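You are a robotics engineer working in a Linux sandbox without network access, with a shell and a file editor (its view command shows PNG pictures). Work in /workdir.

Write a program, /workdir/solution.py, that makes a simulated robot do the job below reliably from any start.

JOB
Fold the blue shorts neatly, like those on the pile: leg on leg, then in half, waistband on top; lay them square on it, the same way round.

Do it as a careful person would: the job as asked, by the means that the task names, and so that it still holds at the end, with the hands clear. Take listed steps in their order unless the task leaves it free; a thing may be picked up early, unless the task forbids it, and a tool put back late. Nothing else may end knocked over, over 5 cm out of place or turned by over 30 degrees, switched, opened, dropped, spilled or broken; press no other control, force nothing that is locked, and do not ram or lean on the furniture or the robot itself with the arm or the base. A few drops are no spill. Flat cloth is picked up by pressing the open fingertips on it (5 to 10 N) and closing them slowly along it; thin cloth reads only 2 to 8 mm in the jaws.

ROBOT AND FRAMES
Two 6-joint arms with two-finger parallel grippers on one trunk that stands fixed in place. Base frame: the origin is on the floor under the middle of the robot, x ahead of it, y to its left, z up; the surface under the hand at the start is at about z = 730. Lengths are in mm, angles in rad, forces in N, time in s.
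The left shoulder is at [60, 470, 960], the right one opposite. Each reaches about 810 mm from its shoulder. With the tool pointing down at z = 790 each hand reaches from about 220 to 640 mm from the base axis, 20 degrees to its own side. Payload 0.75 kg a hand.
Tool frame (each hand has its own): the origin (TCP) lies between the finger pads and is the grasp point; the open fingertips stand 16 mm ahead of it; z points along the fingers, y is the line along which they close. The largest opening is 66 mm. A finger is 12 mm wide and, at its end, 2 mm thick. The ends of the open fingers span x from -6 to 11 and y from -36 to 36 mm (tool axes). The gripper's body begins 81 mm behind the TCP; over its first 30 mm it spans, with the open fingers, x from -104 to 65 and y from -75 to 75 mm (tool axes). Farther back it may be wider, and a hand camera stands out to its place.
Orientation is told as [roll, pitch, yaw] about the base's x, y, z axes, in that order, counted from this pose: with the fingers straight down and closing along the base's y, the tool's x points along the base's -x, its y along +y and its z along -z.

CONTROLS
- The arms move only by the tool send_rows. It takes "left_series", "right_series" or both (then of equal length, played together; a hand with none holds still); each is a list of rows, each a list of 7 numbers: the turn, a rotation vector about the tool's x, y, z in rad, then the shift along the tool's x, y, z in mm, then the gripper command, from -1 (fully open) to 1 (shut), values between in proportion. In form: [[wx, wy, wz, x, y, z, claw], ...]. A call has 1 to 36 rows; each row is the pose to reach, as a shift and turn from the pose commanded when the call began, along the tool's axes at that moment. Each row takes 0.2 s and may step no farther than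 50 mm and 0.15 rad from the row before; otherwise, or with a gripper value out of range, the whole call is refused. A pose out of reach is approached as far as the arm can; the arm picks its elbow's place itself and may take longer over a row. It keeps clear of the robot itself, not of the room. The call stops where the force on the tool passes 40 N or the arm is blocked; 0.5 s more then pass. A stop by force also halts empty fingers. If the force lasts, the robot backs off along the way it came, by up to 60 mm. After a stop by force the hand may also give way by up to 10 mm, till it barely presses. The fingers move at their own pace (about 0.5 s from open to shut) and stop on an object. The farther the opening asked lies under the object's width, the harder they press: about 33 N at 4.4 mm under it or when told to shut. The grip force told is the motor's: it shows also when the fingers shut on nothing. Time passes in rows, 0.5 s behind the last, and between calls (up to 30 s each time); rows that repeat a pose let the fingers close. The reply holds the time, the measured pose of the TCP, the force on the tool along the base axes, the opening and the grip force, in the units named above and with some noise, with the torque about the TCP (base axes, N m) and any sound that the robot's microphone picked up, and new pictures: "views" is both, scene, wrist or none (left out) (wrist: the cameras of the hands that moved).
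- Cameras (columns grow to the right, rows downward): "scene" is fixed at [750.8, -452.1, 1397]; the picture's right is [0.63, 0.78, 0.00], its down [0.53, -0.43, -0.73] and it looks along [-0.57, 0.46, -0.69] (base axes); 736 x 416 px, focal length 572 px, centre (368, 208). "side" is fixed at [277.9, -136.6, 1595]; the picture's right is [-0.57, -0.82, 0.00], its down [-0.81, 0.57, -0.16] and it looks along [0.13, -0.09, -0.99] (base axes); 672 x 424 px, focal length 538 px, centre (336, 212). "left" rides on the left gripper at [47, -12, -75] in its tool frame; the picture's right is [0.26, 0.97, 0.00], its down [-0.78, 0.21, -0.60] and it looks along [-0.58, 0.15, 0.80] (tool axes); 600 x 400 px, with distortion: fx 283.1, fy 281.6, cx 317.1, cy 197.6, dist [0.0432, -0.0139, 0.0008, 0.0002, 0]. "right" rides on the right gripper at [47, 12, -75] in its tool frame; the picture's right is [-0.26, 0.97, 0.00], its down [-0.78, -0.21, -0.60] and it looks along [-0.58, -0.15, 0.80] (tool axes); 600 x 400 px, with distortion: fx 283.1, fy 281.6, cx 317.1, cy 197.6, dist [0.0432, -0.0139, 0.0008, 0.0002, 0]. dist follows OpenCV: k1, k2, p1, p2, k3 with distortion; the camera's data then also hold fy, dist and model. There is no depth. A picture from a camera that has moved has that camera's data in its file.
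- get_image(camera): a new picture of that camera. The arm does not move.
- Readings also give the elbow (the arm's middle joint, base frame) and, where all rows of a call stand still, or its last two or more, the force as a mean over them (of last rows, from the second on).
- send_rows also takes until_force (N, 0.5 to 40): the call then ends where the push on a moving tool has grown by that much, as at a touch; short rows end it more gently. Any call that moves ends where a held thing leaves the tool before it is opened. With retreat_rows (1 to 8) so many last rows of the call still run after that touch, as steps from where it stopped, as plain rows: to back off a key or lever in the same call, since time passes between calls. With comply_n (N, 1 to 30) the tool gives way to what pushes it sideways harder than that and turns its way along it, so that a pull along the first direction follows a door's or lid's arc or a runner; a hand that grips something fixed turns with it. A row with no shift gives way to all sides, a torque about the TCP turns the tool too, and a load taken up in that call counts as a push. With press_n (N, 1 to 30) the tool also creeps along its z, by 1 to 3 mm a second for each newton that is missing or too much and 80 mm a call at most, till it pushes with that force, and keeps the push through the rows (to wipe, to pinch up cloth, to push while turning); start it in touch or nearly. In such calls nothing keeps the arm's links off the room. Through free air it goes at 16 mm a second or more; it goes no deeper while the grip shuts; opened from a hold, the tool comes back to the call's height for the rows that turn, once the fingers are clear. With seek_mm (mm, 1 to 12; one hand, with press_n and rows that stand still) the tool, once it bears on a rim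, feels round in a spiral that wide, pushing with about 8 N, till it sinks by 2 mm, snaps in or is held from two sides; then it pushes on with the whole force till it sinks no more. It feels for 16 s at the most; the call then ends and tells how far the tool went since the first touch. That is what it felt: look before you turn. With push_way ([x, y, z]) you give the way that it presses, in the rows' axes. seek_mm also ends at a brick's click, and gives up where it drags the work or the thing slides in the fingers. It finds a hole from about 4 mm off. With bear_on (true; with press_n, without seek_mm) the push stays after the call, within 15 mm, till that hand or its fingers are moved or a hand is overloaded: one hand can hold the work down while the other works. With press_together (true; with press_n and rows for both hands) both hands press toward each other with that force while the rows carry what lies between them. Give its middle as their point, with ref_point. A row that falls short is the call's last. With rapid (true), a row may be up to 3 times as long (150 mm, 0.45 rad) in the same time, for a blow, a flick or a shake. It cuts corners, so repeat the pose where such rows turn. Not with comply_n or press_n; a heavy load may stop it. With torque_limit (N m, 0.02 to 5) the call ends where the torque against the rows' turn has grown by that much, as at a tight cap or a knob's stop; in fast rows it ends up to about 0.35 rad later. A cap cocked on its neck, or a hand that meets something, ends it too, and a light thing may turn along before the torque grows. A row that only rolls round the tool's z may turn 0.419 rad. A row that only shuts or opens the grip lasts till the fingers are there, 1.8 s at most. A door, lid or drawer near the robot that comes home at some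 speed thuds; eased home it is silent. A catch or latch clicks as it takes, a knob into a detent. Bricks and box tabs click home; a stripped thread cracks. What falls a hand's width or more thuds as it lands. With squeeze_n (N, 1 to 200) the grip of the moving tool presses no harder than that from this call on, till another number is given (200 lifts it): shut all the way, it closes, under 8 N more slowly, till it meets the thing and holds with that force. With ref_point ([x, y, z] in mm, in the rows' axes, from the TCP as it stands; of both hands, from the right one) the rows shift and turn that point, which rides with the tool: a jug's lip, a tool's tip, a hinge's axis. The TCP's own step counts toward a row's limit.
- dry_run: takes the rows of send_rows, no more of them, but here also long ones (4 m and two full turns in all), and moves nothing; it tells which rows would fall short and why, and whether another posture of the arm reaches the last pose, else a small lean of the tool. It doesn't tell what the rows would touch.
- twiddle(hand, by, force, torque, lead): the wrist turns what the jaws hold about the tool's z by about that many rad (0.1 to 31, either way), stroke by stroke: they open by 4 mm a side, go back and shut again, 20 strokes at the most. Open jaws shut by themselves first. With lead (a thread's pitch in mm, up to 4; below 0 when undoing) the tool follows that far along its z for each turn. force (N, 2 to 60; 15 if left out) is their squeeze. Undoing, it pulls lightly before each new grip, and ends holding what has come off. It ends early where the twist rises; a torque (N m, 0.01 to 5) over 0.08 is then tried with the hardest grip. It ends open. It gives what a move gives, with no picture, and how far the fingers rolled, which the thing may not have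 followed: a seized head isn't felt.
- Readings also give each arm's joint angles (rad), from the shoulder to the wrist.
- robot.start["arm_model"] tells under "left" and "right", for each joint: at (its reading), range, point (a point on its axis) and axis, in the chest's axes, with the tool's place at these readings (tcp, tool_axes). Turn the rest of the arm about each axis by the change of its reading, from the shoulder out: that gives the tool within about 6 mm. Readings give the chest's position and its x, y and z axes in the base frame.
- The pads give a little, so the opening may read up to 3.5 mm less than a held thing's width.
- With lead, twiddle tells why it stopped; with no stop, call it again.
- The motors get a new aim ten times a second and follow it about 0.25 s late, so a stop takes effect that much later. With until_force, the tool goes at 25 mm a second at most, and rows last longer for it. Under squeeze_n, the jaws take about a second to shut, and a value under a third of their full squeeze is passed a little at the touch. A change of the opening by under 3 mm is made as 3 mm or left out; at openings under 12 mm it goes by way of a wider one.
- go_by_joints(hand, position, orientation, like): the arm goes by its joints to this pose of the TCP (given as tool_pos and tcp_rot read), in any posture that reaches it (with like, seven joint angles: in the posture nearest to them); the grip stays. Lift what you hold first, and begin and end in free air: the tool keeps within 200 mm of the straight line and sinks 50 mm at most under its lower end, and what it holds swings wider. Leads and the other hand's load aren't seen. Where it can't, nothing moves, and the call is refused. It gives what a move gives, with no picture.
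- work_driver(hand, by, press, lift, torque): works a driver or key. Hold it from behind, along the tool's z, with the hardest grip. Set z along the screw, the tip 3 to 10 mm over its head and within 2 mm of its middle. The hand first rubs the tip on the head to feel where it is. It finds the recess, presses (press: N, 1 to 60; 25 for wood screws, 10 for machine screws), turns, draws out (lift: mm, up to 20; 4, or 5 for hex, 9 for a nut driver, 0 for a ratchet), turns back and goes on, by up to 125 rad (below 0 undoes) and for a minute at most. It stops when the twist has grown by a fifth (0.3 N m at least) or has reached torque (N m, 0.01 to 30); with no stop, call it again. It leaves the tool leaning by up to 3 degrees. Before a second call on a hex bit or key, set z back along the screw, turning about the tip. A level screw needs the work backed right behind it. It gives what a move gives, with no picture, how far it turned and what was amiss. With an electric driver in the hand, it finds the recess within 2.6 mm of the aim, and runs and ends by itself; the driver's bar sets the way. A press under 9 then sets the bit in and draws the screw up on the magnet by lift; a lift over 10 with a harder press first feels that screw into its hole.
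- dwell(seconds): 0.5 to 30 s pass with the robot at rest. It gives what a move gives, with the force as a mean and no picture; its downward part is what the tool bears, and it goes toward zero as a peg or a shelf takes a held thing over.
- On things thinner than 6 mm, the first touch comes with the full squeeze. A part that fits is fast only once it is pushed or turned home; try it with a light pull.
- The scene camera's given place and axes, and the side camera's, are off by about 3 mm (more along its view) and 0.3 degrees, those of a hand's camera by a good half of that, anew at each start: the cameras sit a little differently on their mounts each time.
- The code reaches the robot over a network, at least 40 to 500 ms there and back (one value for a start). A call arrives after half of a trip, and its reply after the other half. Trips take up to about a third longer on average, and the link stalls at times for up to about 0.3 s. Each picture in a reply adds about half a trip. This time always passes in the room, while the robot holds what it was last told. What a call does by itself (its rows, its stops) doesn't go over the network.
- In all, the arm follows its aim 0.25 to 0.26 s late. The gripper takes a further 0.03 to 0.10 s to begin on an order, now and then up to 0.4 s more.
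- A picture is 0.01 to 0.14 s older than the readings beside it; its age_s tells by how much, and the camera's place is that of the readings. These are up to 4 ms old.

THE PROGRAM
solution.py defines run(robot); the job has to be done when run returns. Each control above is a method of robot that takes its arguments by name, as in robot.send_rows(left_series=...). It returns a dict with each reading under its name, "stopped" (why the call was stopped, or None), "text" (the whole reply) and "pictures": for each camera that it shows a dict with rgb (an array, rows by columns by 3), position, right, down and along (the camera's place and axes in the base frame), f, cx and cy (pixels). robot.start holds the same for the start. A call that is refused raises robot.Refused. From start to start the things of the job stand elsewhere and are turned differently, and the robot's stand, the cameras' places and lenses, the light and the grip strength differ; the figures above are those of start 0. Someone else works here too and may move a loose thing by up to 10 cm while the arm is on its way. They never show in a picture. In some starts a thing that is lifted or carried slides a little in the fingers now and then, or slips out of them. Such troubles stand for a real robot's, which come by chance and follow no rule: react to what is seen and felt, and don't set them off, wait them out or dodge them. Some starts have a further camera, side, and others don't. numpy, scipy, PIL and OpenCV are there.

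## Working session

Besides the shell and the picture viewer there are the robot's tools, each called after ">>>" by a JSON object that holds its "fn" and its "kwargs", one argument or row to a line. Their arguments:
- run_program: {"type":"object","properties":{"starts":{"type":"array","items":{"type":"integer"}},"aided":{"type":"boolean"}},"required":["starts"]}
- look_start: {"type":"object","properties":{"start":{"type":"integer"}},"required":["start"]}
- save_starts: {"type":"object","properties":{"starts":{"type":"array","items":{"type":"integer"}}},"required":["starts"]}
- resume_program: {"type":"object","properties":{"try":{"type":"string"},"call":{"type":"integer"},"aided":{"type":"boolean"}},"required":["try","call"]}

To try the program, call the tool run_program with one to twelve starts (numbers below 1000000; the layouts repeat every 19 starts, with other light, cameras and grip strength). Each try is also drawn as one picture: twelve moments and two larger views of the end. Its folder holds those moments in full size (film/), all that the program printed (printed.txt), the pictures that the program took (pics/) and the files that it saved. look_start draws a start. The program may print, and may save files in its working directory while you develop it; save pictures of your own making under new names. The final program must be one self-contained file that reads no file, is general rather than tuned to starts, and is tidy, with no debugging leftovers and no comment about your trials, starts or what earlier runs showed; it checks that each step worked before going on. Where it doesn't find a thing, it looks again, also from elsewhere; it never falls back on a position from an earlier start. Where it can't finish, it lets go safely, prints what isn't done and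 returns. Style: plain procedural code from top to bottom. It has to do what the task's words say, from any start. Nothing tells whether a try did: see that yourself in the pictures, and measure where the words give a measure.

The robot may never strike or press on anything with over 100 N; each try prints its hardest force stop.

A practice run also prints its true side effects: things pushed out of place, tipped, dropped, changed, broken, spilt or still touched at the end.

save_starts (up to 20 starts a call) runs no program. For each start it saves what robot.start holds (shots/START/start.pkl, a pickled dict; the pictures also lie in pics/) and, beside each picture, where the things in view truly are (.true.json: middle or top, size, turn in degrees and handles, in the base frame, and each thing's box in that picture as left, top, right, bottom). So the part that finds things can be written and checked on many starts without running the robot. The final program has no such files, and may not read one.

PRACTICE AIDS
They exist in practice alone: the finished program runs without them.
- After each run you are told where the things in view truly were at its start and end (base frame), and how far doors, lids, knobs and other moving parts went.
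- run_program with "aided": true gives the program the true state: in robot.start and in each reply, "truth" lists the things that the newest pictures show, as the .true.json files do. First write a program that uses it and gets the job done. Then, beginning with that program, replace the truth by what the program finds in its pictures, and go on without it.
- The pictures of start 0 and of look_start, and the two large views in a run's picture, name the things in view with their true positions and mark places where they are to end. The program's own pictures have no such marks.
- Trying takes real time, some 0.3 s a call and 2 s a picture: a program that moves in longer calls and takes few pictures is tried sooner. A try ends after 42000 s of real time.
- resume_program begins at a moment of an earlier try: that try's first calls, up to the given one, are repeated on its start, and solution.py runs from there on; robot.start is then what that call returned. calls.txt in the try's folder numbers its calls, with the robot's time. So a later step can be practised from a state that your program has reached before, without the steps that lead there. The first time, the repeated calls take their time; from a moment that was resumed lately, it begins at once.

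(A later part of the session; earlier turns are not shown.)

View /workdir/pics/t.png

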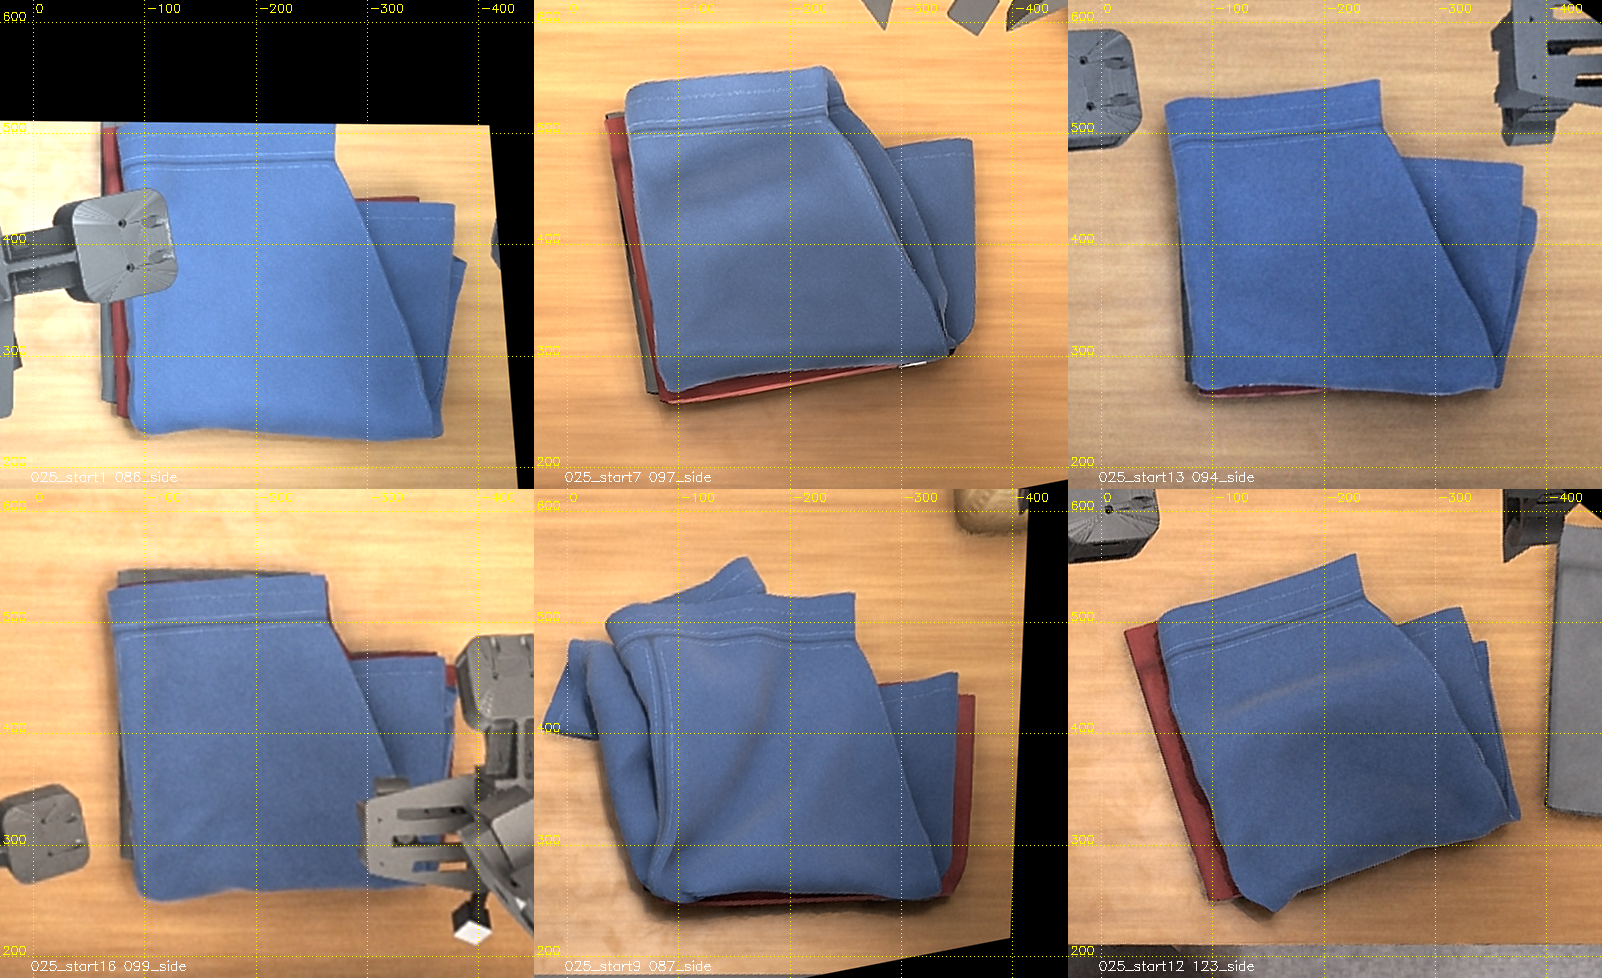

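View /workdir/pics/s.png

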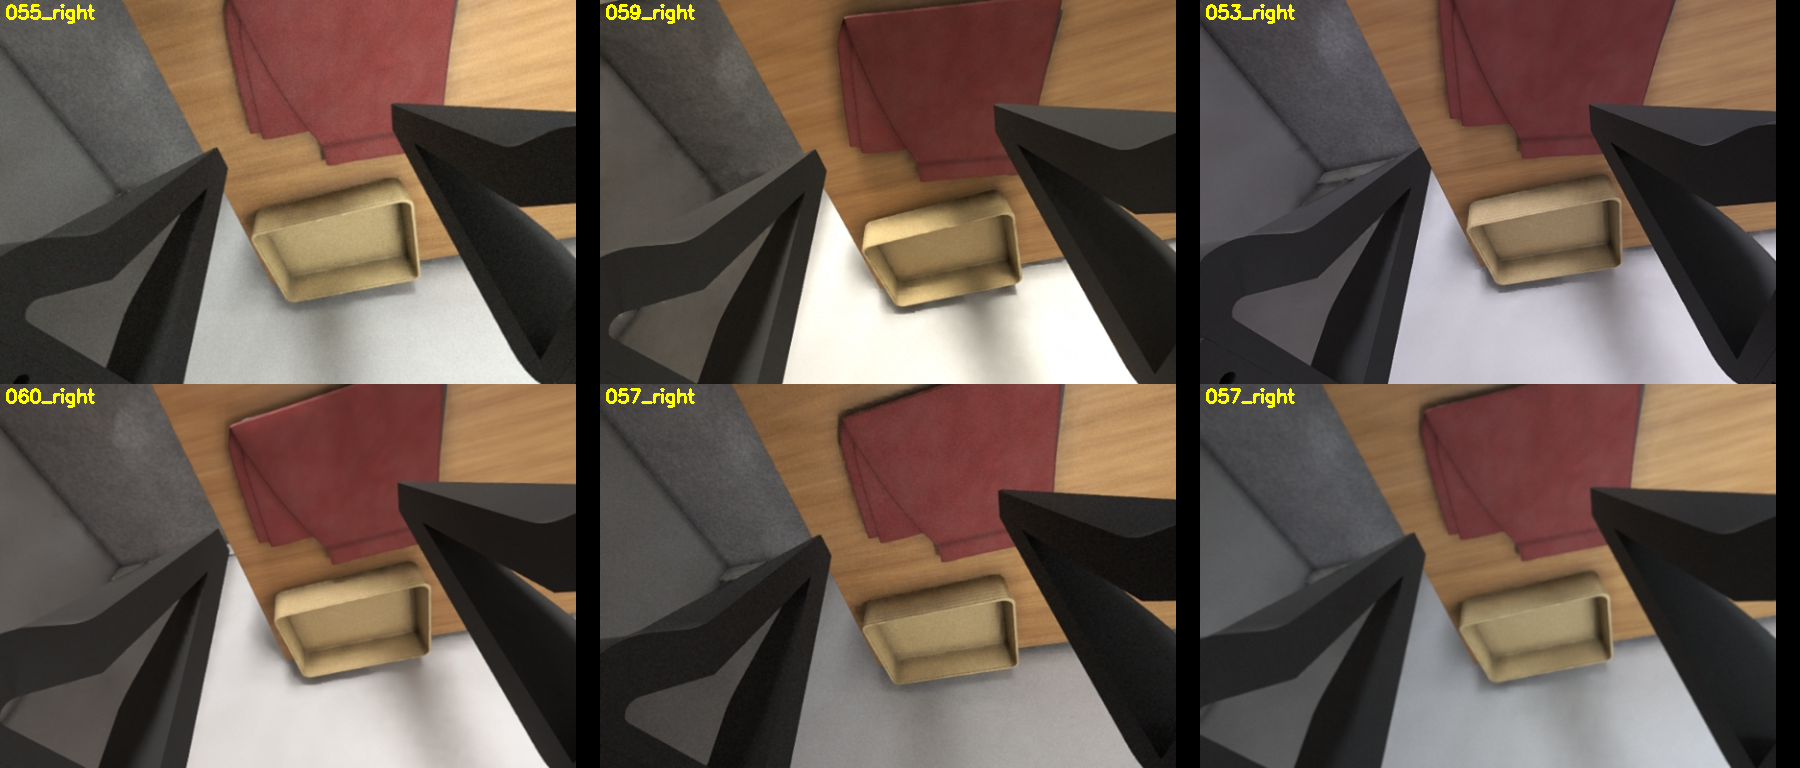

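```bash
cd /workdir && for k in 9 1 7 13 16; do echo == $k; awk '/KEEP fetched/,/KEEP laid/' runs/025_start$k/log.txt | cut -c1-260; done
```

```text
== 9
KEEP fetched after call 56
[57] hover<pinch<lift_fold_line<lay t=114.5 real=1127 | l [454 273 759] d=[0 4 1] tilt=5 roll=-4.9 Fz=2.6 w=39.8/0 | r [452   3 755] d=[-9 -7 -3] tilt=25 roll=6.8 Fz=2.6 w=40.1/0
offset left [-5.9 -8.6]
offset right [-2.3 15.2]
[58] settle<pinch<lift_fold_line<la t=116.3 real=1131 | l [455 261 758] d=[1 0 0] tilt=6 roll=-5.9 Fz=3.0 w=39.8/0 | r [459  25 753] d=[-1 -1 -5] tilt=28 roll=5.3 Fz=2.6 w=40.1/0
[59] touch<pinch<lift_fold_line<lay t=118.1 real=1155 | l [455 260 733] d=[ 1  0 -6] tilt=6 roll=-5.9 Fz=14.7 w=40.1/1 | r [463  29 736] d=[3 4 5] tilt=29 roll=5.9 Fz=9.8 w=40.3/1
      T blue shorts [[234, -41, 747], [237, -41, 732], [694, 99, 734], [704, 99, 748]] neck [694 288 742] top 756.0
[60] shut<pinch<lift_fold_line<lay_ t=119.5 real=1185 | l [459 244 734] d=[ 5  1 -5] tilt=7 roll=-6.4 Fz=9.3 w=8.5/19 | r [470  44 737] d=[11  0  7] tilt=29 roll=6.2 Fz=10.4 w=7.8/5
      T blue shorts [[243, -37, 747], [246, -39, 732], [694, 100, 734], [702, 101, 748]] neck [691 291 741] top 756.0
[61] lift_fold_line<lay_on_pile t=121.5 real=1236 | l [453 243 847] d=[ -7  -1 -23] tilt=2 roll=0.4 Fz=-5.8 w=4.0/25 | r [470  44 845] d=[  0   0 -25] tilt=19 roll=13.8 Fz=-1.8 w=2.4/24
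      T blue shorts [[278, -23, 743], [246, -9, 733], [674, 122, 734], [682, 124, 748]] neck [641 310 738] top 867.0
TIPS {'left': array([229. , -37.7]), 'right': array([ 234.4, -237.8])} [4.0, 2.4]
KEEP held after call 61
mismatch red 0.001 lay_on_pile
[62] lay_on_pile t=123.3 real=1278 | l [458 239 996] d=[ -2  -5 -25] tilt=3 roll=0.4 Fz=-5.9 w=3.9/25 | r [472  50 995] d=[  2   6 -26] tilt=31 roll=22.9 Fz=-4.3 w=2.4/25
      T blue shorts [[445, 8, 788], [306, 150, 732], [517, 174, 731], [503, 110, 767]] neck [525 300 794] top 1015.0
[63] lead<lay_on_pile t=126.5 real=1348 | l [ 501 -103 1015] d=[-9 -1 -6] tilt=52 roll=-36.5 Fz=-5.2 w=3.9/25 | r [ 517 -300 1012] d=[ 3  8 -9] tilt=2 roll=-1.3 Fz=-0.9 w=2.4/24
      T blue shorts [[526, -341, 817], [447, 22, 732], [548, -166, 751], [565, -222, 784]] neck [568 -30 820] top 1033.0
[64] lead<lay_on_pile t=128.1 real=1388 | l [ 474 -106  931] d=[-6 -2 -1] tilt=41 roll=-31.1 Fz=-2.4 w=3.9/25 | r [ 485 -305  927] d=[ 1  5 -5] tilt=2 roll=-1.4 Fz=0.7 w=2.4/24
      T blue shorts [[490, -355, 749], [447, 25, 731], [578, -185, 731], [580, -232, 738]] neck [567 -36 745] top 951.0
[65] lead<lay_on_pile t=130.3 real=1456 | l [ 335 -114  797] d=[ 3 -2  0] tilt=16 roll=-14.7 Fz=0.8 w=3.7/25 | r [ 337 -319  803] d=[ 1 -2  6] tilt=1 roll=-0.5 Fz=-2.3 w=2.4/24
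      T blue shorts [[489, -358, 762], [441, 25, 731], [574, -190, 731], [572, -257, 740]] neck [553 -64 772] top 820.0
[66] lead<lay_on_pile t=131.5 real=1499 | l [ 289 -116  777] d=[ 1 -1 -1] tilt=12 roll=-11.8 Fz=1.8 w=3.7/25 | r [ 294 -319  782] d=[2 1 4] tilt=1 roll=-0.3 Fz=-1.5 w=2.4/25
      T blue shorts [[468, -363, 770], [424, 21, 731], [571, -169, 759], [537, -262, 774]] neck [510 -69 785] top 810.0
[67] release<lay_on_pile t=133.7 real=1559 | l [279 -61 833] d=[ -6   4 -30] tilt=9 roll=-8.9 Fz=-2.5 w=55.9/0 | r [ 289 -368  862] d=[-5  2 -1] tilt=0 roll=0.1 Fz=-4.5 w=56.2/0
      T blue shorts [[458, -359, 771], [424, 21, 731], [571, -171, 759], [529, -264, 775]] neck [515 -70 783] top 815.0
KEEP laid after call 67
== 1
KEEP fetched after call 55
[56] hover<pinch<lift_fold_line<lay t=113.3 real=1116 | l [458 278 760] d=[0 1 2] tilt=5 roll=-4.5 Fz=3.0 w=47.6/0 | r [468  15 756] d=[ 2 -6 -2] tilt=42 roll=2.1 Fz=3.2 w=45.5/0
offset left [ -7.3 -15.4]
offset right [5.9 4.9]
[57] settle<pinch<lift_fold_line<la t=115.2 real=1121 | l [458 264 760] d=[-1  3  2] tilt=5 roll=-4.8 Fz=3.1 w=47.6/0 | r [468  24 758] d=[ 1 -2  0] tilt=42 roll=4.9 Fz=2.6 w=45.5/0
[58] settle<pinch<lift_fold_line<la t=116.8 real=1124 | l [458 261 759] d=[0 0 1] tilt=5 roll=-4.9 Fz=2.4 w=47.6/0
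[59] touch<pinch<lift_fold_line<lay t=119.1 real=1155 | l [459 260 732] d=[ 1 -1 -7] tilt=5 roll=-5.1 Fz=13.4 w=45.5/2 | r [472  32 740] d=[ 5  5 14] tilt=44 roll=5.6 Fz=6.0 w=45.0/0
      T blue shorts [[243, -36, 741], [241, -32, 732], [703, 105, 733], [717, 110, 749]] neck [695 298 739] top 755.0
[60] shut<pinch<lift_fold_line<lay_ t=121.2 real=1199 | l [465 239 733] d=[ 6 -2 -6] tilt=6 roll=-5.8 Fz=11.7 w=7.3/19 | r [476  49 741] d=[10  2 15] tilt=43 roll=5.9 Fz=11.0 w=7.5/30
      T blue shorts [[258, -37, 740], [251, -33, 732], [703, 105, 733], [716, 110, 749]] neck [696 298 738] top 762.0
[61] lift_fold_line<lay_on_pile t=123.5 real=1260 | l [460 238 851] d=[ -5  -1 -19] tilt=2 roll=0.8 Fz=-4.8 w=7.3/19 | r [472  46 839] d=[ -4  -3 -31] tilt=22 roll=16.7 Fz=-4.7 w=6.8/26
      T blue shorts [[328, -36, 739], [302, -28, 732], [658, 107, 733], [671, 111, 748]] neck [652 301 737] top 877.0
TIPS {'left': array([229.8, -52.1]), 'right': array([ 233.9, -242.2])} [7.3, 6.8]
KEEP held after call 61
mismatch red 0.0 lay_on_pile
[62] lay_on_pile t=125.3 real=1308 | l [465 234 998] d=[  0  -5 -22] tilt=2 roll=0.9 Fz=-5.8 w=7.3/19 | r [477  51 988] d=[  1   2 -32] tilt=34 roll=24.5 Fz=-4.9 w=6.8/27
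      T blue shorts [[441, -9, 819], [477, 8, 781], [489, 115, 756], [544, 112, 766]] neck [519 288 796] top 1026.0
[63] lead<lay_on_pile t=128.5 real=1392 | l [ 492 -119 1010] d=[ -6  -6 -11] tilt=53 roll=-38.5 Fz=-3.6 w=7.0/18 | r [ 495 -303 1014] d=[-4  5 -7] tilt=3 roll=2.5 Fz=-1.3 w=6.5/26
      T blue shorts [[484, -392, 877], [509, -380, 832], [520, -238, 774], [562, -226, 781]] neck [521 -55 809] top 1049.0
[64] lead<lay_on_pile t=130.2 real=1428 | l [ 464 -119  929] d=[-4 -5 -3] tilt=41 roll=-32.6 Fz=-0.8 w=7.0/18 | r [ 466 -306  928] d=[-3  4 -4] tilt=3 roll=2.4 Fz=-0.2 w=6.5/26
      T blue shorts [[445, -389, 789], [479, -378, 746], [520, -231, 751], [579, -222, 731]] neck [501 -59 749] top 964.0
[65] lead<lay_on_pile t=132.4 real=1487 | l [ 322 -122  793] d=[ 1 -1 -4] tilt=16 roll=-14.6 Fz=0.9 w=6.8/18 | r [ 324 -314  804] d=[3 2 7] tilt=1 roll=0.2 Fz=-2.5 w=6.5/26
      T blue shorts [[410, -390, 753], [470, -379, 752], [526, -236, 743], [555, -248, 757]] neck [506 -64 762] top 839.0
[66] lead<lay_on_pile t=133.6 real=1526 | l [ 281 -123  777] d=[ 6  0 -1] tilt=13 roll=-12.2 Fz=2.0 w=6.8/18 | r [ 279 -318  782] d=[3 0 4] tilt=1 roll=-0.2 Fz=-1.2 w=6.5/27
      T blue shorts [[395, -397, 756], [441, -387, 763], [512, -265, 763], [521, -272, 782]] neck [507 -78 772] top 817.0
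[67] release<lay_on_pile t=135.8 real=1580 | l [270 -69 838] d=[ -3   4 -25] tilt=10 roll=-9.3 Fz=-4.0 w=56.4/0 | r [ 271 -369  863] d=[-7 -1  0] tilt=0 roll=-0.2 Fz=-4.5 w=55.9/0
      T blue shorts [[393, -392, 751], [440, -386, 762], [511, -265, 763], [519, -269, 784]] neck [507 -77 772] top 796.0
      T folded red  [382.0, -227.0, 754.0] 2.0
KEEP laid after call 67
== 7
KEEP fetched after call 63
[64] hover<pinch<lift_fold_line<lay t=136.1 real=1202 | l [446 262 757] d=[-13  -6  -1] tilt=8 roll=-7.0 Fz=0.8 w=45.1/0 | r [460  13 757] d=[-2 -1 -1] tilt=32 roll=3.9 Fz=3.0 w=46.0/0
offset left [-11.4  -3.5]
offset right [-2.8  1. ]
[65] settle<pinch<lift_fold_line<la t=138.2 real=1208 | l [459 265 761] d=[0 0 3] tilt=5 roll=-4.8 Fz=1.8 w=45.1/0 | r [463  15 756] d=[ 2  1 -2] tilt=32 roll=4.8 Fz=2.4 w=46.0/0
[66] touch<pinch<lift_fold_line<lay t=140.1 real=1241 | l [459 263 731] d=[ 0 -2 -8] tilt=5 roll=-5.1 Fz=8.3 w=44.9/0 | r [467  21 738] d=[5 6 8] tilt=33 roll=5.4 Fz=6.7 w=45.8/0
      T blue shorts [[242, -30, 742], [245, -44, 733], [716, 85, 734], [722, 94, 750]] neck [712 280 736] top 756.0
[67] shut<pinch<lift_fold_line<lay_ t=141.8 real=1294 | l [465 244 732] d=[ 5 -1 -7] tilt=5 roll=-5.2 Fz=10.4 w=8.7/17 | r [473  39 738] d=[12  4  9] tilt=34 roll=6.1 Fz=10.2 w=7.6/20
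      T blue shorts [[258, -33, 745], [263, -47, 732], [716, 85, 734], [722, 95, 750]] neck [711 280 737] top 758.0
[68] lift_fold_line<lay_on_pile t=143.9 real=1355 | l [465 248 849] d=[  0   4 -21] tilt=2 roll=2.4 Fz=-4.8 w=7.6/14 | r [472  39 837] d=[ -2   0 -33] tilt=19 roll=14.1 Fz=-4.7 w=6.2/15
      T blue shorts [[313, -34, 742], [315, -47, 732], [685, 98, 734], [686, 107, 750]] neck [668 293 733] top 873.0
TIPS {'left': array([229.4, -38.8]), 'right': array([ 236.3, -243.5])} [7.6, 6.2]
KEEP held after call 68
mismatch red 0.0 lay_on_pile
[69] lay_on_pile t=146.1 real=1413 | l [ 472  245 1000] d=[  7   2 -20] tilt=3 roll=3.0 Fz=-5.0 w=7.6/14 | r [475  45 985] d=[  2   6 -35] tilt=31 roll=22.4 Fz=-4.6 w=6.2/16
      T blue shorts [[465, 3, 793], [490, -5, 788], [487, 89, 749], [545, 108, 758]] neck [502 278 784] top 1022.0
[70] lead<lay_on_pile t=149.2 real=1479 | l [ 517  -72 1005] d=[  7  -8 -16] tilt=46 roll=-35.1 Fz=-3.7 w=7.6/13 | r [ 543 -265 1023] d=[0 6 3] tilt=1 roll=0.8 Fz=-7.5 w=6.2/15
      T blue shorts [[566, -327, 850], [580, -331, 843], [544, -258, 780], [609, -227, 782]] neck [528 -66 778] top 1048.0
[71] lead<lay_on_pile t=150.9 real=1519 | l [491 -73 923] d=[10 -3 -9] tilt=35 roll=-27.9 Fz=-1.6 w=7.6/13 | r [ 516 -272  919] d=[  3   4 -13] tilt=2 roll=0.2 Fz=0.2 w=6.2/15
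      T blue shorts [[533, -341, 751], [547, -344, 743], [561, -238, 735], [657, -172, 739]] neck [523 -55 763] top 943.0
[72] lead<lay_on_pile t=153.3 real=1574 | l [346 -92 800] d=[11  4  3] tilt=13 roll=-11.3 Fz=1.0 w=7.6/13 | r [ 368 -304  802] d=[ 0 -1  5] tilt=1 roll=0.4 Fz=-2.4 w=6.2/15
      T blue shorts [[515, -349, 754], [525, -358, 749], [556, -239, 736], [604, -218, 755]] neck [524 -56 763] top 827.0
[73] lead<lay_on_pile t=154.6 real=1605 | l [ 297 -105  782] d=[ 6 -1  4] tilt=10 roll=-9.4 Fz=2.6 w=7.6/13 | r [ 325 -312  785] d=[1 0 7] tilt=1 roll=-0.2 Fz=-2.3 w=6.2/15
      T blue shorts [[490, -360, 763], [497, -372, 761], [567, -244, 751], [564, -233, 786]] neck [526 -58 770] top 810.0
[74] release<lay_on_pile t=156.9 real=1658 | l [276 -50 834] d=[ -6   5 -29] tilt=7 roll=-6.5 Fz=-3.3 w=56.6/0 | r [ 331 -362  864] d=[-2 -1  1] tilt=0 roll=0.1 Fz=-4.1 w=55.4/0
      T blue shorts [[490, -360, 763], [500, -370, 760], [567, -243, 752], [556, -229, 788]] neck [527 -57 767] top 797.0
KEEP laid after call 74
== 13
KEEP fetched after call 62
[63] hover<pinch<lift_fold_line<lay t=125.8 real=1179 | l [448 270 763] d=[-3  1  5] tilt=6 roll=-6.4 Fz=2.5 w=46.1/0 | r [462   5 750] d=[ -3 -10  -8] tilt=30 roll=5.6 Fz=2.9 w=47.6/0
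offset left [-11.1  -5.8]
offset right [-1.  10.9]
[64] settle<pinch<lift_fold_line<la t=127.8 real=1182 | l [449 265 758] d=[-2  1  0] tilt=5 roll=-4.9 Fz=2.9 w=46.1/0 | r [466  25 756] d=[ 1  0 -2] tilt=31 roll=4.7 Fz=2.4 w=47.6/0
[65] settle<pinch<lift_fold_line<la t=129.4 real=1185 | l [456 261 761] d=[ 4 -3  3] tilt=5 roll=-5.2 Fz=2.7 w=46.1/0
[66] settle<pinch<lift_fold_line<la t=131.0 real=1189 | l [453 264 757] d=[ 1  0 -1] tilt=5 roll=-5.0 Fz=3.2 w=46.1/0
[67] touch<pinch<lift_fold_line<lay t=132.8 real=1220 | l [452 264 731] d=[ 1  0 -8] tilt=5 roll=-4.9 Fz=13.2 w=46.3/0 | r [471  31 737] d=[6 5 8] tilt=32 roll=5.3 Fz=8.6 w=45.1/0
      T blue shorts [[249, -50, 745], [251, -45, 732], [707, 102, 733], [719, 101, 746]] neck [702 291 743] top 756.0
[68] shut<pinch<lift_fold_line<lay_ t=134.3 real=1267 | l [458 246 732] d=[ 4  2 -7] tilt=5 roll=-5.4 Fz=12.2 w=7.3/30 | r [477  49 737] d=[13  3  8] tilt=33 roll=6.0 Fz=10.8 w=9.2/33
      T blue shorts [[262, -47, 743], [260, -39, 732], [707, 103, 733], [718, 102, 746]] neck [700 293 742] top 762.0
[69] lift_fold_line<lay_on_pile t=136.4 real=1330 | l [451 246 851] d=[ -6   0 -19] tilt=3 roll=1.3 Fz=-4.8 w=3.6/33 | r [478  53 848] d=[  1   4 -22] tilt=22 roll=15.9 Fz=-2.0 w=9.1/33
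      T blue shorts [[344, -54, 739], [330, -46, 732], [674, 124, 734], [685, 127, 746]] neck [643 313 738] top 875.0
TIPS {'left': array([228.8, -37.9]), 'right': array([ 236.9, -235.2])} [3.6, 9.1]
KEEP held after call 69
mismatch red 0.0 lay_on_pile
[70] lay_on_pile t=138.4 real=1379 | l [ 457  241 1002] d=[  0  -4 -19] tilt=3 roll=1.3 Fz=-5.8 w=3.6/33 | r [ 481   57 1000] d=[  4   8 -21] tilt=33 roll=23.6 Fz=-5.2 w=9.0/33
      T blue shorts [[429, -24, 826], [470, -14, 799], [545, 120, 773], [569, 111, 784]] neck [531 292 801] top 1022.0
[71] lead<lay_on_pile t=141.4 real=1447 | l [523 -91 999] d=[  9   2 -22] tilt=49 roll=-34.4 Fz=-3.8 w=3.6/33 | r [ 532 -283 1019] d=[ 5 12 -2] tilt=1 roll=-0.1 Fz=-6.5 w=9.0/32
      T blue shorts [[485, -372, 859], [538, -364, 829], [574, -229, 777], [598, -235, 785]] neck [581 -53 796] top 1047.0
[72] lead<lay_on_pile t=143.0 real=1481 | l [494 -94 920] d=[ 10   2 -12] tilt=38 roll=-28.8 Fz=0.9 w=3.6/33 | r [ 500 -289  926] d=[ 3  9 -6] tilt=0 roll=-0.2 Fz=0.3 w=9.0/32
      T blue shorts [[460, -379, 767], [513, -362, 735], [598, -216, 731], [619, -215, 739]] neck [552 -36 732] top 953.0
[73] lead<lay_on_pile t=145.3 real=1540 | l [ 343 -109  798] d=[6 0 1] tilt=15 roll=-14.4 Fz=0.7 w=3.6/33 | r [ 355 -310  808] d=[ 5  1 11] tilt=1 roll=-0.8 Fz=-2.5 w=9.0/33
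      T blue shorts [[459, -385, 759], [499, -376, 736], [569, -236, 736], [588, -238, 747]] neck [557 -49 758] top 835.0
[74] lead<lay_on_pile t=146.5 real=1571 | l [ 296 -108  773] d=[ 4  4 -5] tilt=11 roll=-10.1 Fz=2.7 w=3.6/33 | r [ 309 -314  784] d=[4 1 6] tilt=1 roll=-0.3 Fz=-1.7 w=9.0/32
      T blue shorts [[431, -387, 756], [473, -386, 761], [542, -247, 764], [552, -249, 778]] neck [527 -59 773] top 811.0
[75] release<lay_on_pile t=148.8 real=1619 | l [280 -57 835] d=[ -8   6 -28] tilt=8 roll=-7.8 Fz=-4.4 w=55.9/0 | r [ 306 -365  865] d=[-3 -1  2] tilt=0 roll=0.2 Fz=-4.3 w=55.9/0
      T blue shorts [[431, -387, 756], [473, -386, 761], [542, -247, 765], [547, -247, 784]] neck [527 -57 770] top 794.0
KEEP laid after call 75
== 16
KEEP fetched after call 65
[66] hover<pinch<lift_fold_line<lay t=132.4 real=1181 | l [453 268 759] d=[0 3 1] tilt=5 roll=-5.0 Fz=2.4 w=45.9/0 | r [467   3 755] d=[ 2 -8 -3] tilt=29 roll=6.4 Fz=3.1 w=47.9/0
offset left [ -6.4 -10.2]
offset right [-9.4 13.1]
[67] settle<pinch<lift_fold_line<la t=134.5 real=1189 | l [454 255 758] d=[0 0 0] tilt=5 roll=-5.0 Fz=2.6 w=45.9/0 | r [463  23 757] d=[ 0 -1 -1] tilt=29 roll=4.9 Fz=2.6 w=47.9/0
[68] touch<pinch<lift_fold_line<lay t=136.3 real=1220 | l [454 254 733] d=[ 0 -1 -6] tilt=5 roll=-5.1 Fz=14.0 w=46.2/1 | r [467  28 735] d=[4 4 5] tilt=30 roll=5.4 Fz=9.4 w=45.2/0
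      T blue shorts [[245, -41, 747], [247, -41, 732], [698, 105, 732], [714, 107, 747]] neck [694 295 741] top 756.0
[69] shut<pinch<lift_fold_line<lay_ t=138.4 real=1294 | l [459 234 734] d=[ 4 -1 -5] tilt=6 roll=-5.5 Fz=10.2 w=8.2/24 | r [474  48 736] d=[11  2  5] tilt=30 roll=5.9 Fz=9.2 w=8.9/12
      T blue shorts [[263, -42, 747], [262, -44, 732], [698, 105, 733], [713, 107, 748]] neck [696 296 739] top 763.0
[70] lift_fold_line<lay_on_pile t=140.4 real=1360 | l [456 234 850] d=[ -3   0 -20] tilt=2 roll=1.2 Fz=-6.0 w=7.6/23 | r [472  49 840] d=[ -2   2 -30] tilt=19 roll=14.7 Fz=-2.8 w=8.6/12
      T blue shorts [[316, -39, 738], [313, -37, 732], [664, 115, 733], [676, 118, 747]] neck [649 307 737] top 878.0
TIPS {'left': array([228.4, -46.1]), 'right': array([ 235.4, -232.7])} [7.6, 8.6]
KEEP held after call 70
mismatch red 0.0 lay_on_pile
[71] lay_on_pile t=142.3 real=1406 | l [ 461  230 1000] d=[  2  -4 -21] tilt=2 roll=1.3 Fz=-5.3 w=7.6/23 | r [475  58 988] d=[  1  10 -33] tilt=31 roll=23.4 Fz=-4.8 w=8.6/12
      T blue shorts [[435, 1, 803], [479, 19, 783], [506, 112, 758], [559, 120, 776]] neck [512 290 797] top 1028.0
[72] lead<lay_on_pile t=145.6 real=1485 | l [ 506 -117 1014] d=[-8 -8 -8] tilt=55 roll=-38.5 Fz=-3.4 w=6.6/21 | r [ 515 -287 1011] d=[ -5  13 -10] tilt=1 roll=-0.8 Fz=1.0 w=8.2/11
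      T blue shorts [[494, -366, 845], [519, -359, 822], [553, -226, 775], [593, -212, 788]] neck [535 -45 814] top 1040.0
[73] lead<lay_on_pile t=147.3 real=1527 | l [ 477 -118  927] d=[-7 -7 -5] tilt=43 roll=-33.2 Fz=-1.7 w=6.6/22 | r [ 484 -293  925] d=[-7  9 -7] tilt=1 roll=-0.8 Fz=0.1 w=8.2/11
      T blue shorts [[462, -374, 764], [505, -357, 742], [552, -221, 735], [613, -212, 731]] neck [533 -51 746] top 954.0
[74] lead<lay_on_pile t=149.5 real=1580 | l [ 341 -120  800] d=[5 0 3] tilt=19 roll=-17.2 Fz=1.4 w=6.6/20 | r [ 344 -313  804] d=[ 1 -1  7] tilt=1 roll=-1.1 Fz=-2.3 w=8.2/11
      T blue shorts [[462, -376, 766], [502, -364, 759], [553, -225, 732], [583, -241, 750]] neck [537 -62 754] top 834.0
[75] lead<lay_on_pile t=150.9 real=1620 | l [ 296 -120  775] d=[ 4  3 -3] tilt=14 roll=-12.8 Fz=1.1 w=6.6/20 | r [ 300 -314  783] d=[2 0 5] tilt=1 roll=-0.4 Fz=-4.0 w=8.2/11
      T blue shorts [[445, -378, 768], [472, -367, 768], [544, -247, 760], [547, -256, 778]] neck [528 -62 774] top 813.0
[76] release<lay_on_pile t=153.2 real=1673 | l [285 -67 834] d=[ -4   6 -29] tilt=11 roll=-10.6 Fz=-3.6 w=55.8/0 | r [ 295 -363  863] d=[-7  1  0] tilt=0 roll=0.3 Fz=-5.1 w=55.8/0
      T blue shorts [[442, -377, 767], [470, -366, 767], [543, -246, 760], [545, -255, 780]] neck [529 -61 772] top 799.0
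      T folded red  [405.0, -232.0, 754.0] 3.0
KEEP laid after call 76
```

```bash
cd /workdir && grep -H -E "^survey" runs/02[1-5]*/log.txt | cut -c1-150 | sort -t_ -k2 | awk '{print}' | sed 's/runs\///; s/\/log.txt//' ; cat fin/mock.py; cat dev/replay.py
```

```text
023_start0:survey [ 243.5 -112.2    0.1] 0.5838522916967692 pile (array([ 495.2, -613.9]), np.float64(4.611917373195591))
021_start0:survey [ 243.5 -112.2    0.1] 0.5838523829595865 pile [ 495.2 -613.9] 4.611917383116986
022_start0:survey [ 243.6 -112.4    0.1] 0.5687883849647051 pile [ 494.8 -614.7] 4.572477435511689
024_start0:survey [ 244.  -112.7    0.1] 0.5672479797590052 pile (array([ 494.7, -615. ]), np.float64(4.568560517463713))
025_start1:survey [184.3  81.5  -0.3] pile [ 358.  -462.2] [ 225.3 -298.3   -2.2]
022_start1:survey [184.4  81.5  -0.3] 0.5427027837423503 pile [ 358. -462.] -2.410035464775599
025_start12:survey [242.4 -59.4  -0.2] pile [ 453.2 -581.8] [ 316.3 -421.4   -0.8]
025_start13:survey [ 188.  -108.2    0.2] pile [ 395.5 -625.4] [ 280.5 -448.7   -8.2]
021_start14:survey [260.5 -46.2  -2.4] 0.4991203515047245 pile [ 452.  -616.5] -7.828551993005336
024_start14:survey [260.6 -45.9  -2.4] 0.5219850200375618 pile (array([ 452.1, -616.2]), np.float64(-7.718469858435313))
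023_start14:survey [260.7 -45.9  -2.4] 0.5038115005703474 pile (array([ 452.2, -615.9]), np.float64(-7.676951982236322))
024_start15:survey [ 187.9 -108.1   -0.4] 0.6130112863553343 pile (array([ 388.2, -654.1]), np.float64(-1.1147269409365481))
023_start15:survey [ 188.1 -108.3   -0.4] 0.5502406777986266 pile (array([ 388.1, -654.4]), np.float64(-1.1674229887229917))
021_start15:survey [ 188.4 -108.    -0.4] 0.6153911831515418 pile [ 388.8 -654.1] -1.0649248584957962
025_start16:survey [ 188.2 -109.8   -0.5] pile [ 422.4 -660. ] [ 276.6 -507.8    2.5]
022_start2:survey [ 191.9 -110.8   -0.2] 0.5878345456819158 pile [ 379.2 -641.1] -0.057563349569733406
021_start3:survey [189.2 -59.2  -0.1] 0.46900840343832306 pile [ 399.9 -564.8] -1.1981129114542275
023_start3:survey [189.2 -59.3  -0.1] 0.5144675143486513 pile (array([ 399.9, -564.8]), np.float64(-1.3237424854033804))
022_start3:survey [189.6 -59.6  -0.1] 0.5374046901178322 pile [ 400.  -565.2] -1.2997248655028868
024_start3:survey [189.7 -59.5  -0.1] 0.4910671412257379 pile (array([ 400.2, -565.1]), np.float64(-1.3551068703212066))
022_start4:survey [193.9  37.9  -0.2] 0.47710170497583704 pile [ 371.2 -480.1] 2.349680220459896
024_start4:survey [194.   37.8  -0.2] 0.44552941531754797 pile (array([ 371.6, -480.2]), np.float64(2.3827490177159154))
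023_start4:survey [194.1  37.6  -0.2] 0.4937836404309326 pile (array([ 371.7, -480.5]), np.float64(2.370264824278318))
021_start4:survey [194.2  38.2  -0.2] 0.48788221573229995 pile [ 371.8 -479.8] 2.4171364737782617
025_start7:survey [185.2 -59.    0.3] pile [ 408.4 -565.3] [ 297.9 -385.8   -9.6]
024_start8:survey [191.2 -11.7   0.3] 0.5605045112496109 pile (array([ 380.6, -506.9]), np.float64(4.033690928770901))
022_start8:survey [191.4 -11.6   0.3] 0.49358639265934406 pile [ 381.  -506.8] 4.140854519582817
021_start8:survey [191.5 -11.4   0.3] 0.5424728422066661 pile [ 380.9 -506.8] 4.084152954797418
023_start8:survey [191.6 -11.3   0.3] 0.5514106086502322 pile (array([ 381. , -506.7]), np.float64(4.012477885820669))
025_start9:survey [197.2  40.1  -0.1] pile [ 409.2 -459.7] [ 262.8 -308.1    2.7]
# kinematic stand-in: checks row limits, reach and exceptions only
import sys, pickle, numpy as np, importlib.util, os, json
os.chdir('/tmp')
from scipy.spatial.transform import Rotation as R
VERBOSE=os.environ.get('V')
np.seterr(all='ignore')
class Bot:
    class Refused(Exception): pass
    def __init__(s,k):
        s.start=pickle.load(open(f'/workdir/shots/{k}/start.pkl','rb')); s.r=dict(s.start); s.t=0; s.seen=set(); s.n=0
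        s.p={h:(np.array(s.start[h+'_tool_pos']),R.from_euler('xyz',s.start[h+'_tcp_rot']).as_matrix()@S.FINGERS_DOWN) for h in S.HANDS}
    def get_image(s,camera): return {}
    def send_rows(s,views=None,**k):
        r=dict(s.r); s.n+=1; r.pop('pictures',None); f=sys._getframe(1); names=[]
        while f and f.f_code.co_name!='run': names.append(f.f_code.co_name); f=f.f_back
        tag='<'.join(n for n in names if n not in('call','play','move','carry','wrapped','go_to'))
        for h in S.HANDS:
            rows=k.get(h+'_series')
            if not rows: continue
            assert len(rows)<=36; p,Q=s.p[h]; prev=np.zeros(7); worst=(99,None)
            for w in np.array(rows):
                assert np.linalg.norm(w[3:6]-prev[3:6])<=50,(h,w,prev,tag); assert (R.from_rotvec(w[:3])*R.from_rotvec(prev[:3]).inv()).magnitude()<=.15,(h,w,prev,tag); prev=w
                p2,Q2=p+Q@w[3:6],Q@R.from_rotvec(w[:3]).as_matrix(); tip=p2+16*Q2[:,2]; m=S.spare_reach(h,tip,Q2)
                yaw=(np.arctan2(-Q2[1,0],-Q2[0,0])-S.bearing(h,tip)+np.pi)%(2*np.pi)-np.pi
                if abs(yaw)>2.85: m=-99
                if m<worst[0]: worst=(m,tip.round(),round(yaw,2),round(np.degrees(np.arccos(min(-Q2[2,2],1)))))
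            if worst[0]<(15 if 'press_n' in k else 6): print('  reach',h,round(worst[0]),*worst[1:],tag)
            s.p[h]=(p2,Q2); r[h+'_tool_pos']=p2.tolist(); r[h+'_tcp_rot']=R.from_matrix(Q2@S.FINGERS_DOWN).as_euler('xyz').tolist(); r[h+'_grip_width']=max(6,33*(1-w[6])); r[h+'_force']=[0,0,9]; n=len(rows)
        tips=[s.p[h][0] for h in S.HANDS]
        if np.linalg.norm(tips[0]-tips[1])<180: print('  close',tips[0].round(),tips[1].round(),tag)
        s.t+=0.2*n+0.9; r['t']=s.t; s.r=r; return r
PILES={0:(492,-614,4),1:(361,-463,-3),2:(383,-641,0),3:(404,-567,-1),4:(373,-480,2),5:(383,-555,-1),6:(362,-573,0),7:(412,-569,-10),8:(382,-509,4),9:(406,-462,3),12:(453,-583,-1),13:(397,-630,-9),14:(451,-621,-8),15:(398,-656,-1),16:(431,-660,3),18:(396,-591,-10)}
PILES.update({10:(400,-520,0),11:(400,-560,0),17:(420,-600,0)})
def fake(S,k):
    T=[t for t in json.load(open(f'/workdir/shots/{k}/pics/000_side.true.json'))['things'] if t['name']=='blue shorts'][0]; c=np.array(T['own_corners'])[:,:2]
    x,y,a=PILES[k]; cur={'blue':np.r_[(c[0]+c[1])/2,np.arctan2(*(c[0]-c[1])[::-1])-np.pi/2],'red':S.placed((139,-158.5),(x,y),np.radians(a))}; home=cur['red']
    def survey(robot): S.state['cast']={c:(0,0) for c in S.state['cameras']}; [S.shoot(robot,*q) for q in (S.ROUND,S.HIGH_ROUND)]; return cur['blue'],cur['red']
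    def shoot(robot,*posts):
        for p in posts: S.go_to(robot,p,hold=2)
    S.shoot=shoot; S.survey=survey; S.look=lambda robot,*p:S.shoot(robot,*p) or []
    slide=S.slide
    def slide2(robot,o,poses,*a): slide(robot,o,poses,*a); cur['blue']=poses[-1]+1e-3
    S.slide=slide2; drag=S.drag_pile; push=S.push_pile
    def drag2(robot,pile,goal):
        cur['red']=goal+np.random.randn(3)*[2,2,0.02]; VERBOSE and print('drag',goal*[1,1,57.3]); return drag(robot,pile,goal)
    def push2(robot,poses):
        push(robot,poses); cur['red']=poses[-1]+np.random.randn(3)*[3,2,0.02]
        VERBOSE and print('push',[round(p[2]*57.3) for p in poses],(S.world(poses[-1],S.MIDDLE)-S.world(home,S.MIDDLE)).round(),round(home[2]*57.3))
    S.drag_pile=drag2; S.push_pile=push2
    def locate(robot,post,colour,outline,*a): S.shoot(robot,post); return cur['red' if outline is S.FOLDED else 'blue']
    S.locate=locate; S.mismatch=lambda *a:0; S.offset_seen=lambda *a:np.zeros(2); S.overhangs=lambda *a:[(n,0) for n in 'abc']
    def far_half(v,g): cur['blue']=g; return g
    S.last_views=lambda:[]; S.far_half=far_half
for k in map(int,sys.argv[1:]):
    open('log.txt','w'); sp=importlib.util.spec_from_file_location('s','/workdir/solution.py'); S=importlib.util.module_from_spec(sp); sp.loader.exec_module(S)
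    fake(S,k); b=Bot(k); S.run(b); print(k,'ok',round(b.t),b.n)
# offline replay of the pictures of a run
import pickle, glob, os, sys, importlib.util, numpy as np, cv2
np.set_printoptions(suppress=True,precision=1,linewidth=200)
def module(path='/workdir/solution.py'):
    sp=importlib.util.spec_from_file_location('s',path); S=importlib.util.module_from_spec(sp); sp.loader.exec_module(S); S.P=lambda *a:None; return S
def replies(run):
    out=[]; f=open(f'/workdir/runs/{run}/replies.pkl','rb')
    while True:
        try: out.append(pickle.load(f))
        except EOFError: break
    pre=sorted({os.path.basename(p)[:3] for p in glob.glob(f'/workdir/runs/{run}/pics/*.png')})[1:]
    assert len(pre)==len(out),(len(pre),len(out))
    return [(n,stage,p,r) for (n,stage,r),p in zip(out,pre)]
def views(S,run,items):
    out=[]
    for n,stage,p,r in items:
        for c in r['pictures']:
            r['pictures'][c]['rgb']=cv2.imread(f'/workdir/runs/{run}/pics/{p}_{c}.png')[...,::-1].copy(); out.append(S.make_view(c,r))
    return out
def load(S,run,name):
    st,k,n,t,r=pickle.load(open(f'/workdir/runs/{run}/{name}.pkl','rb')); S.state.update(st); S.state['reply']=r; return k
def truth(r):
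    t=[t for t in r.get('truth') or [] if t['name']=='blue shorts']
    return np.array(t[0]['own_corners']) if t else None
```

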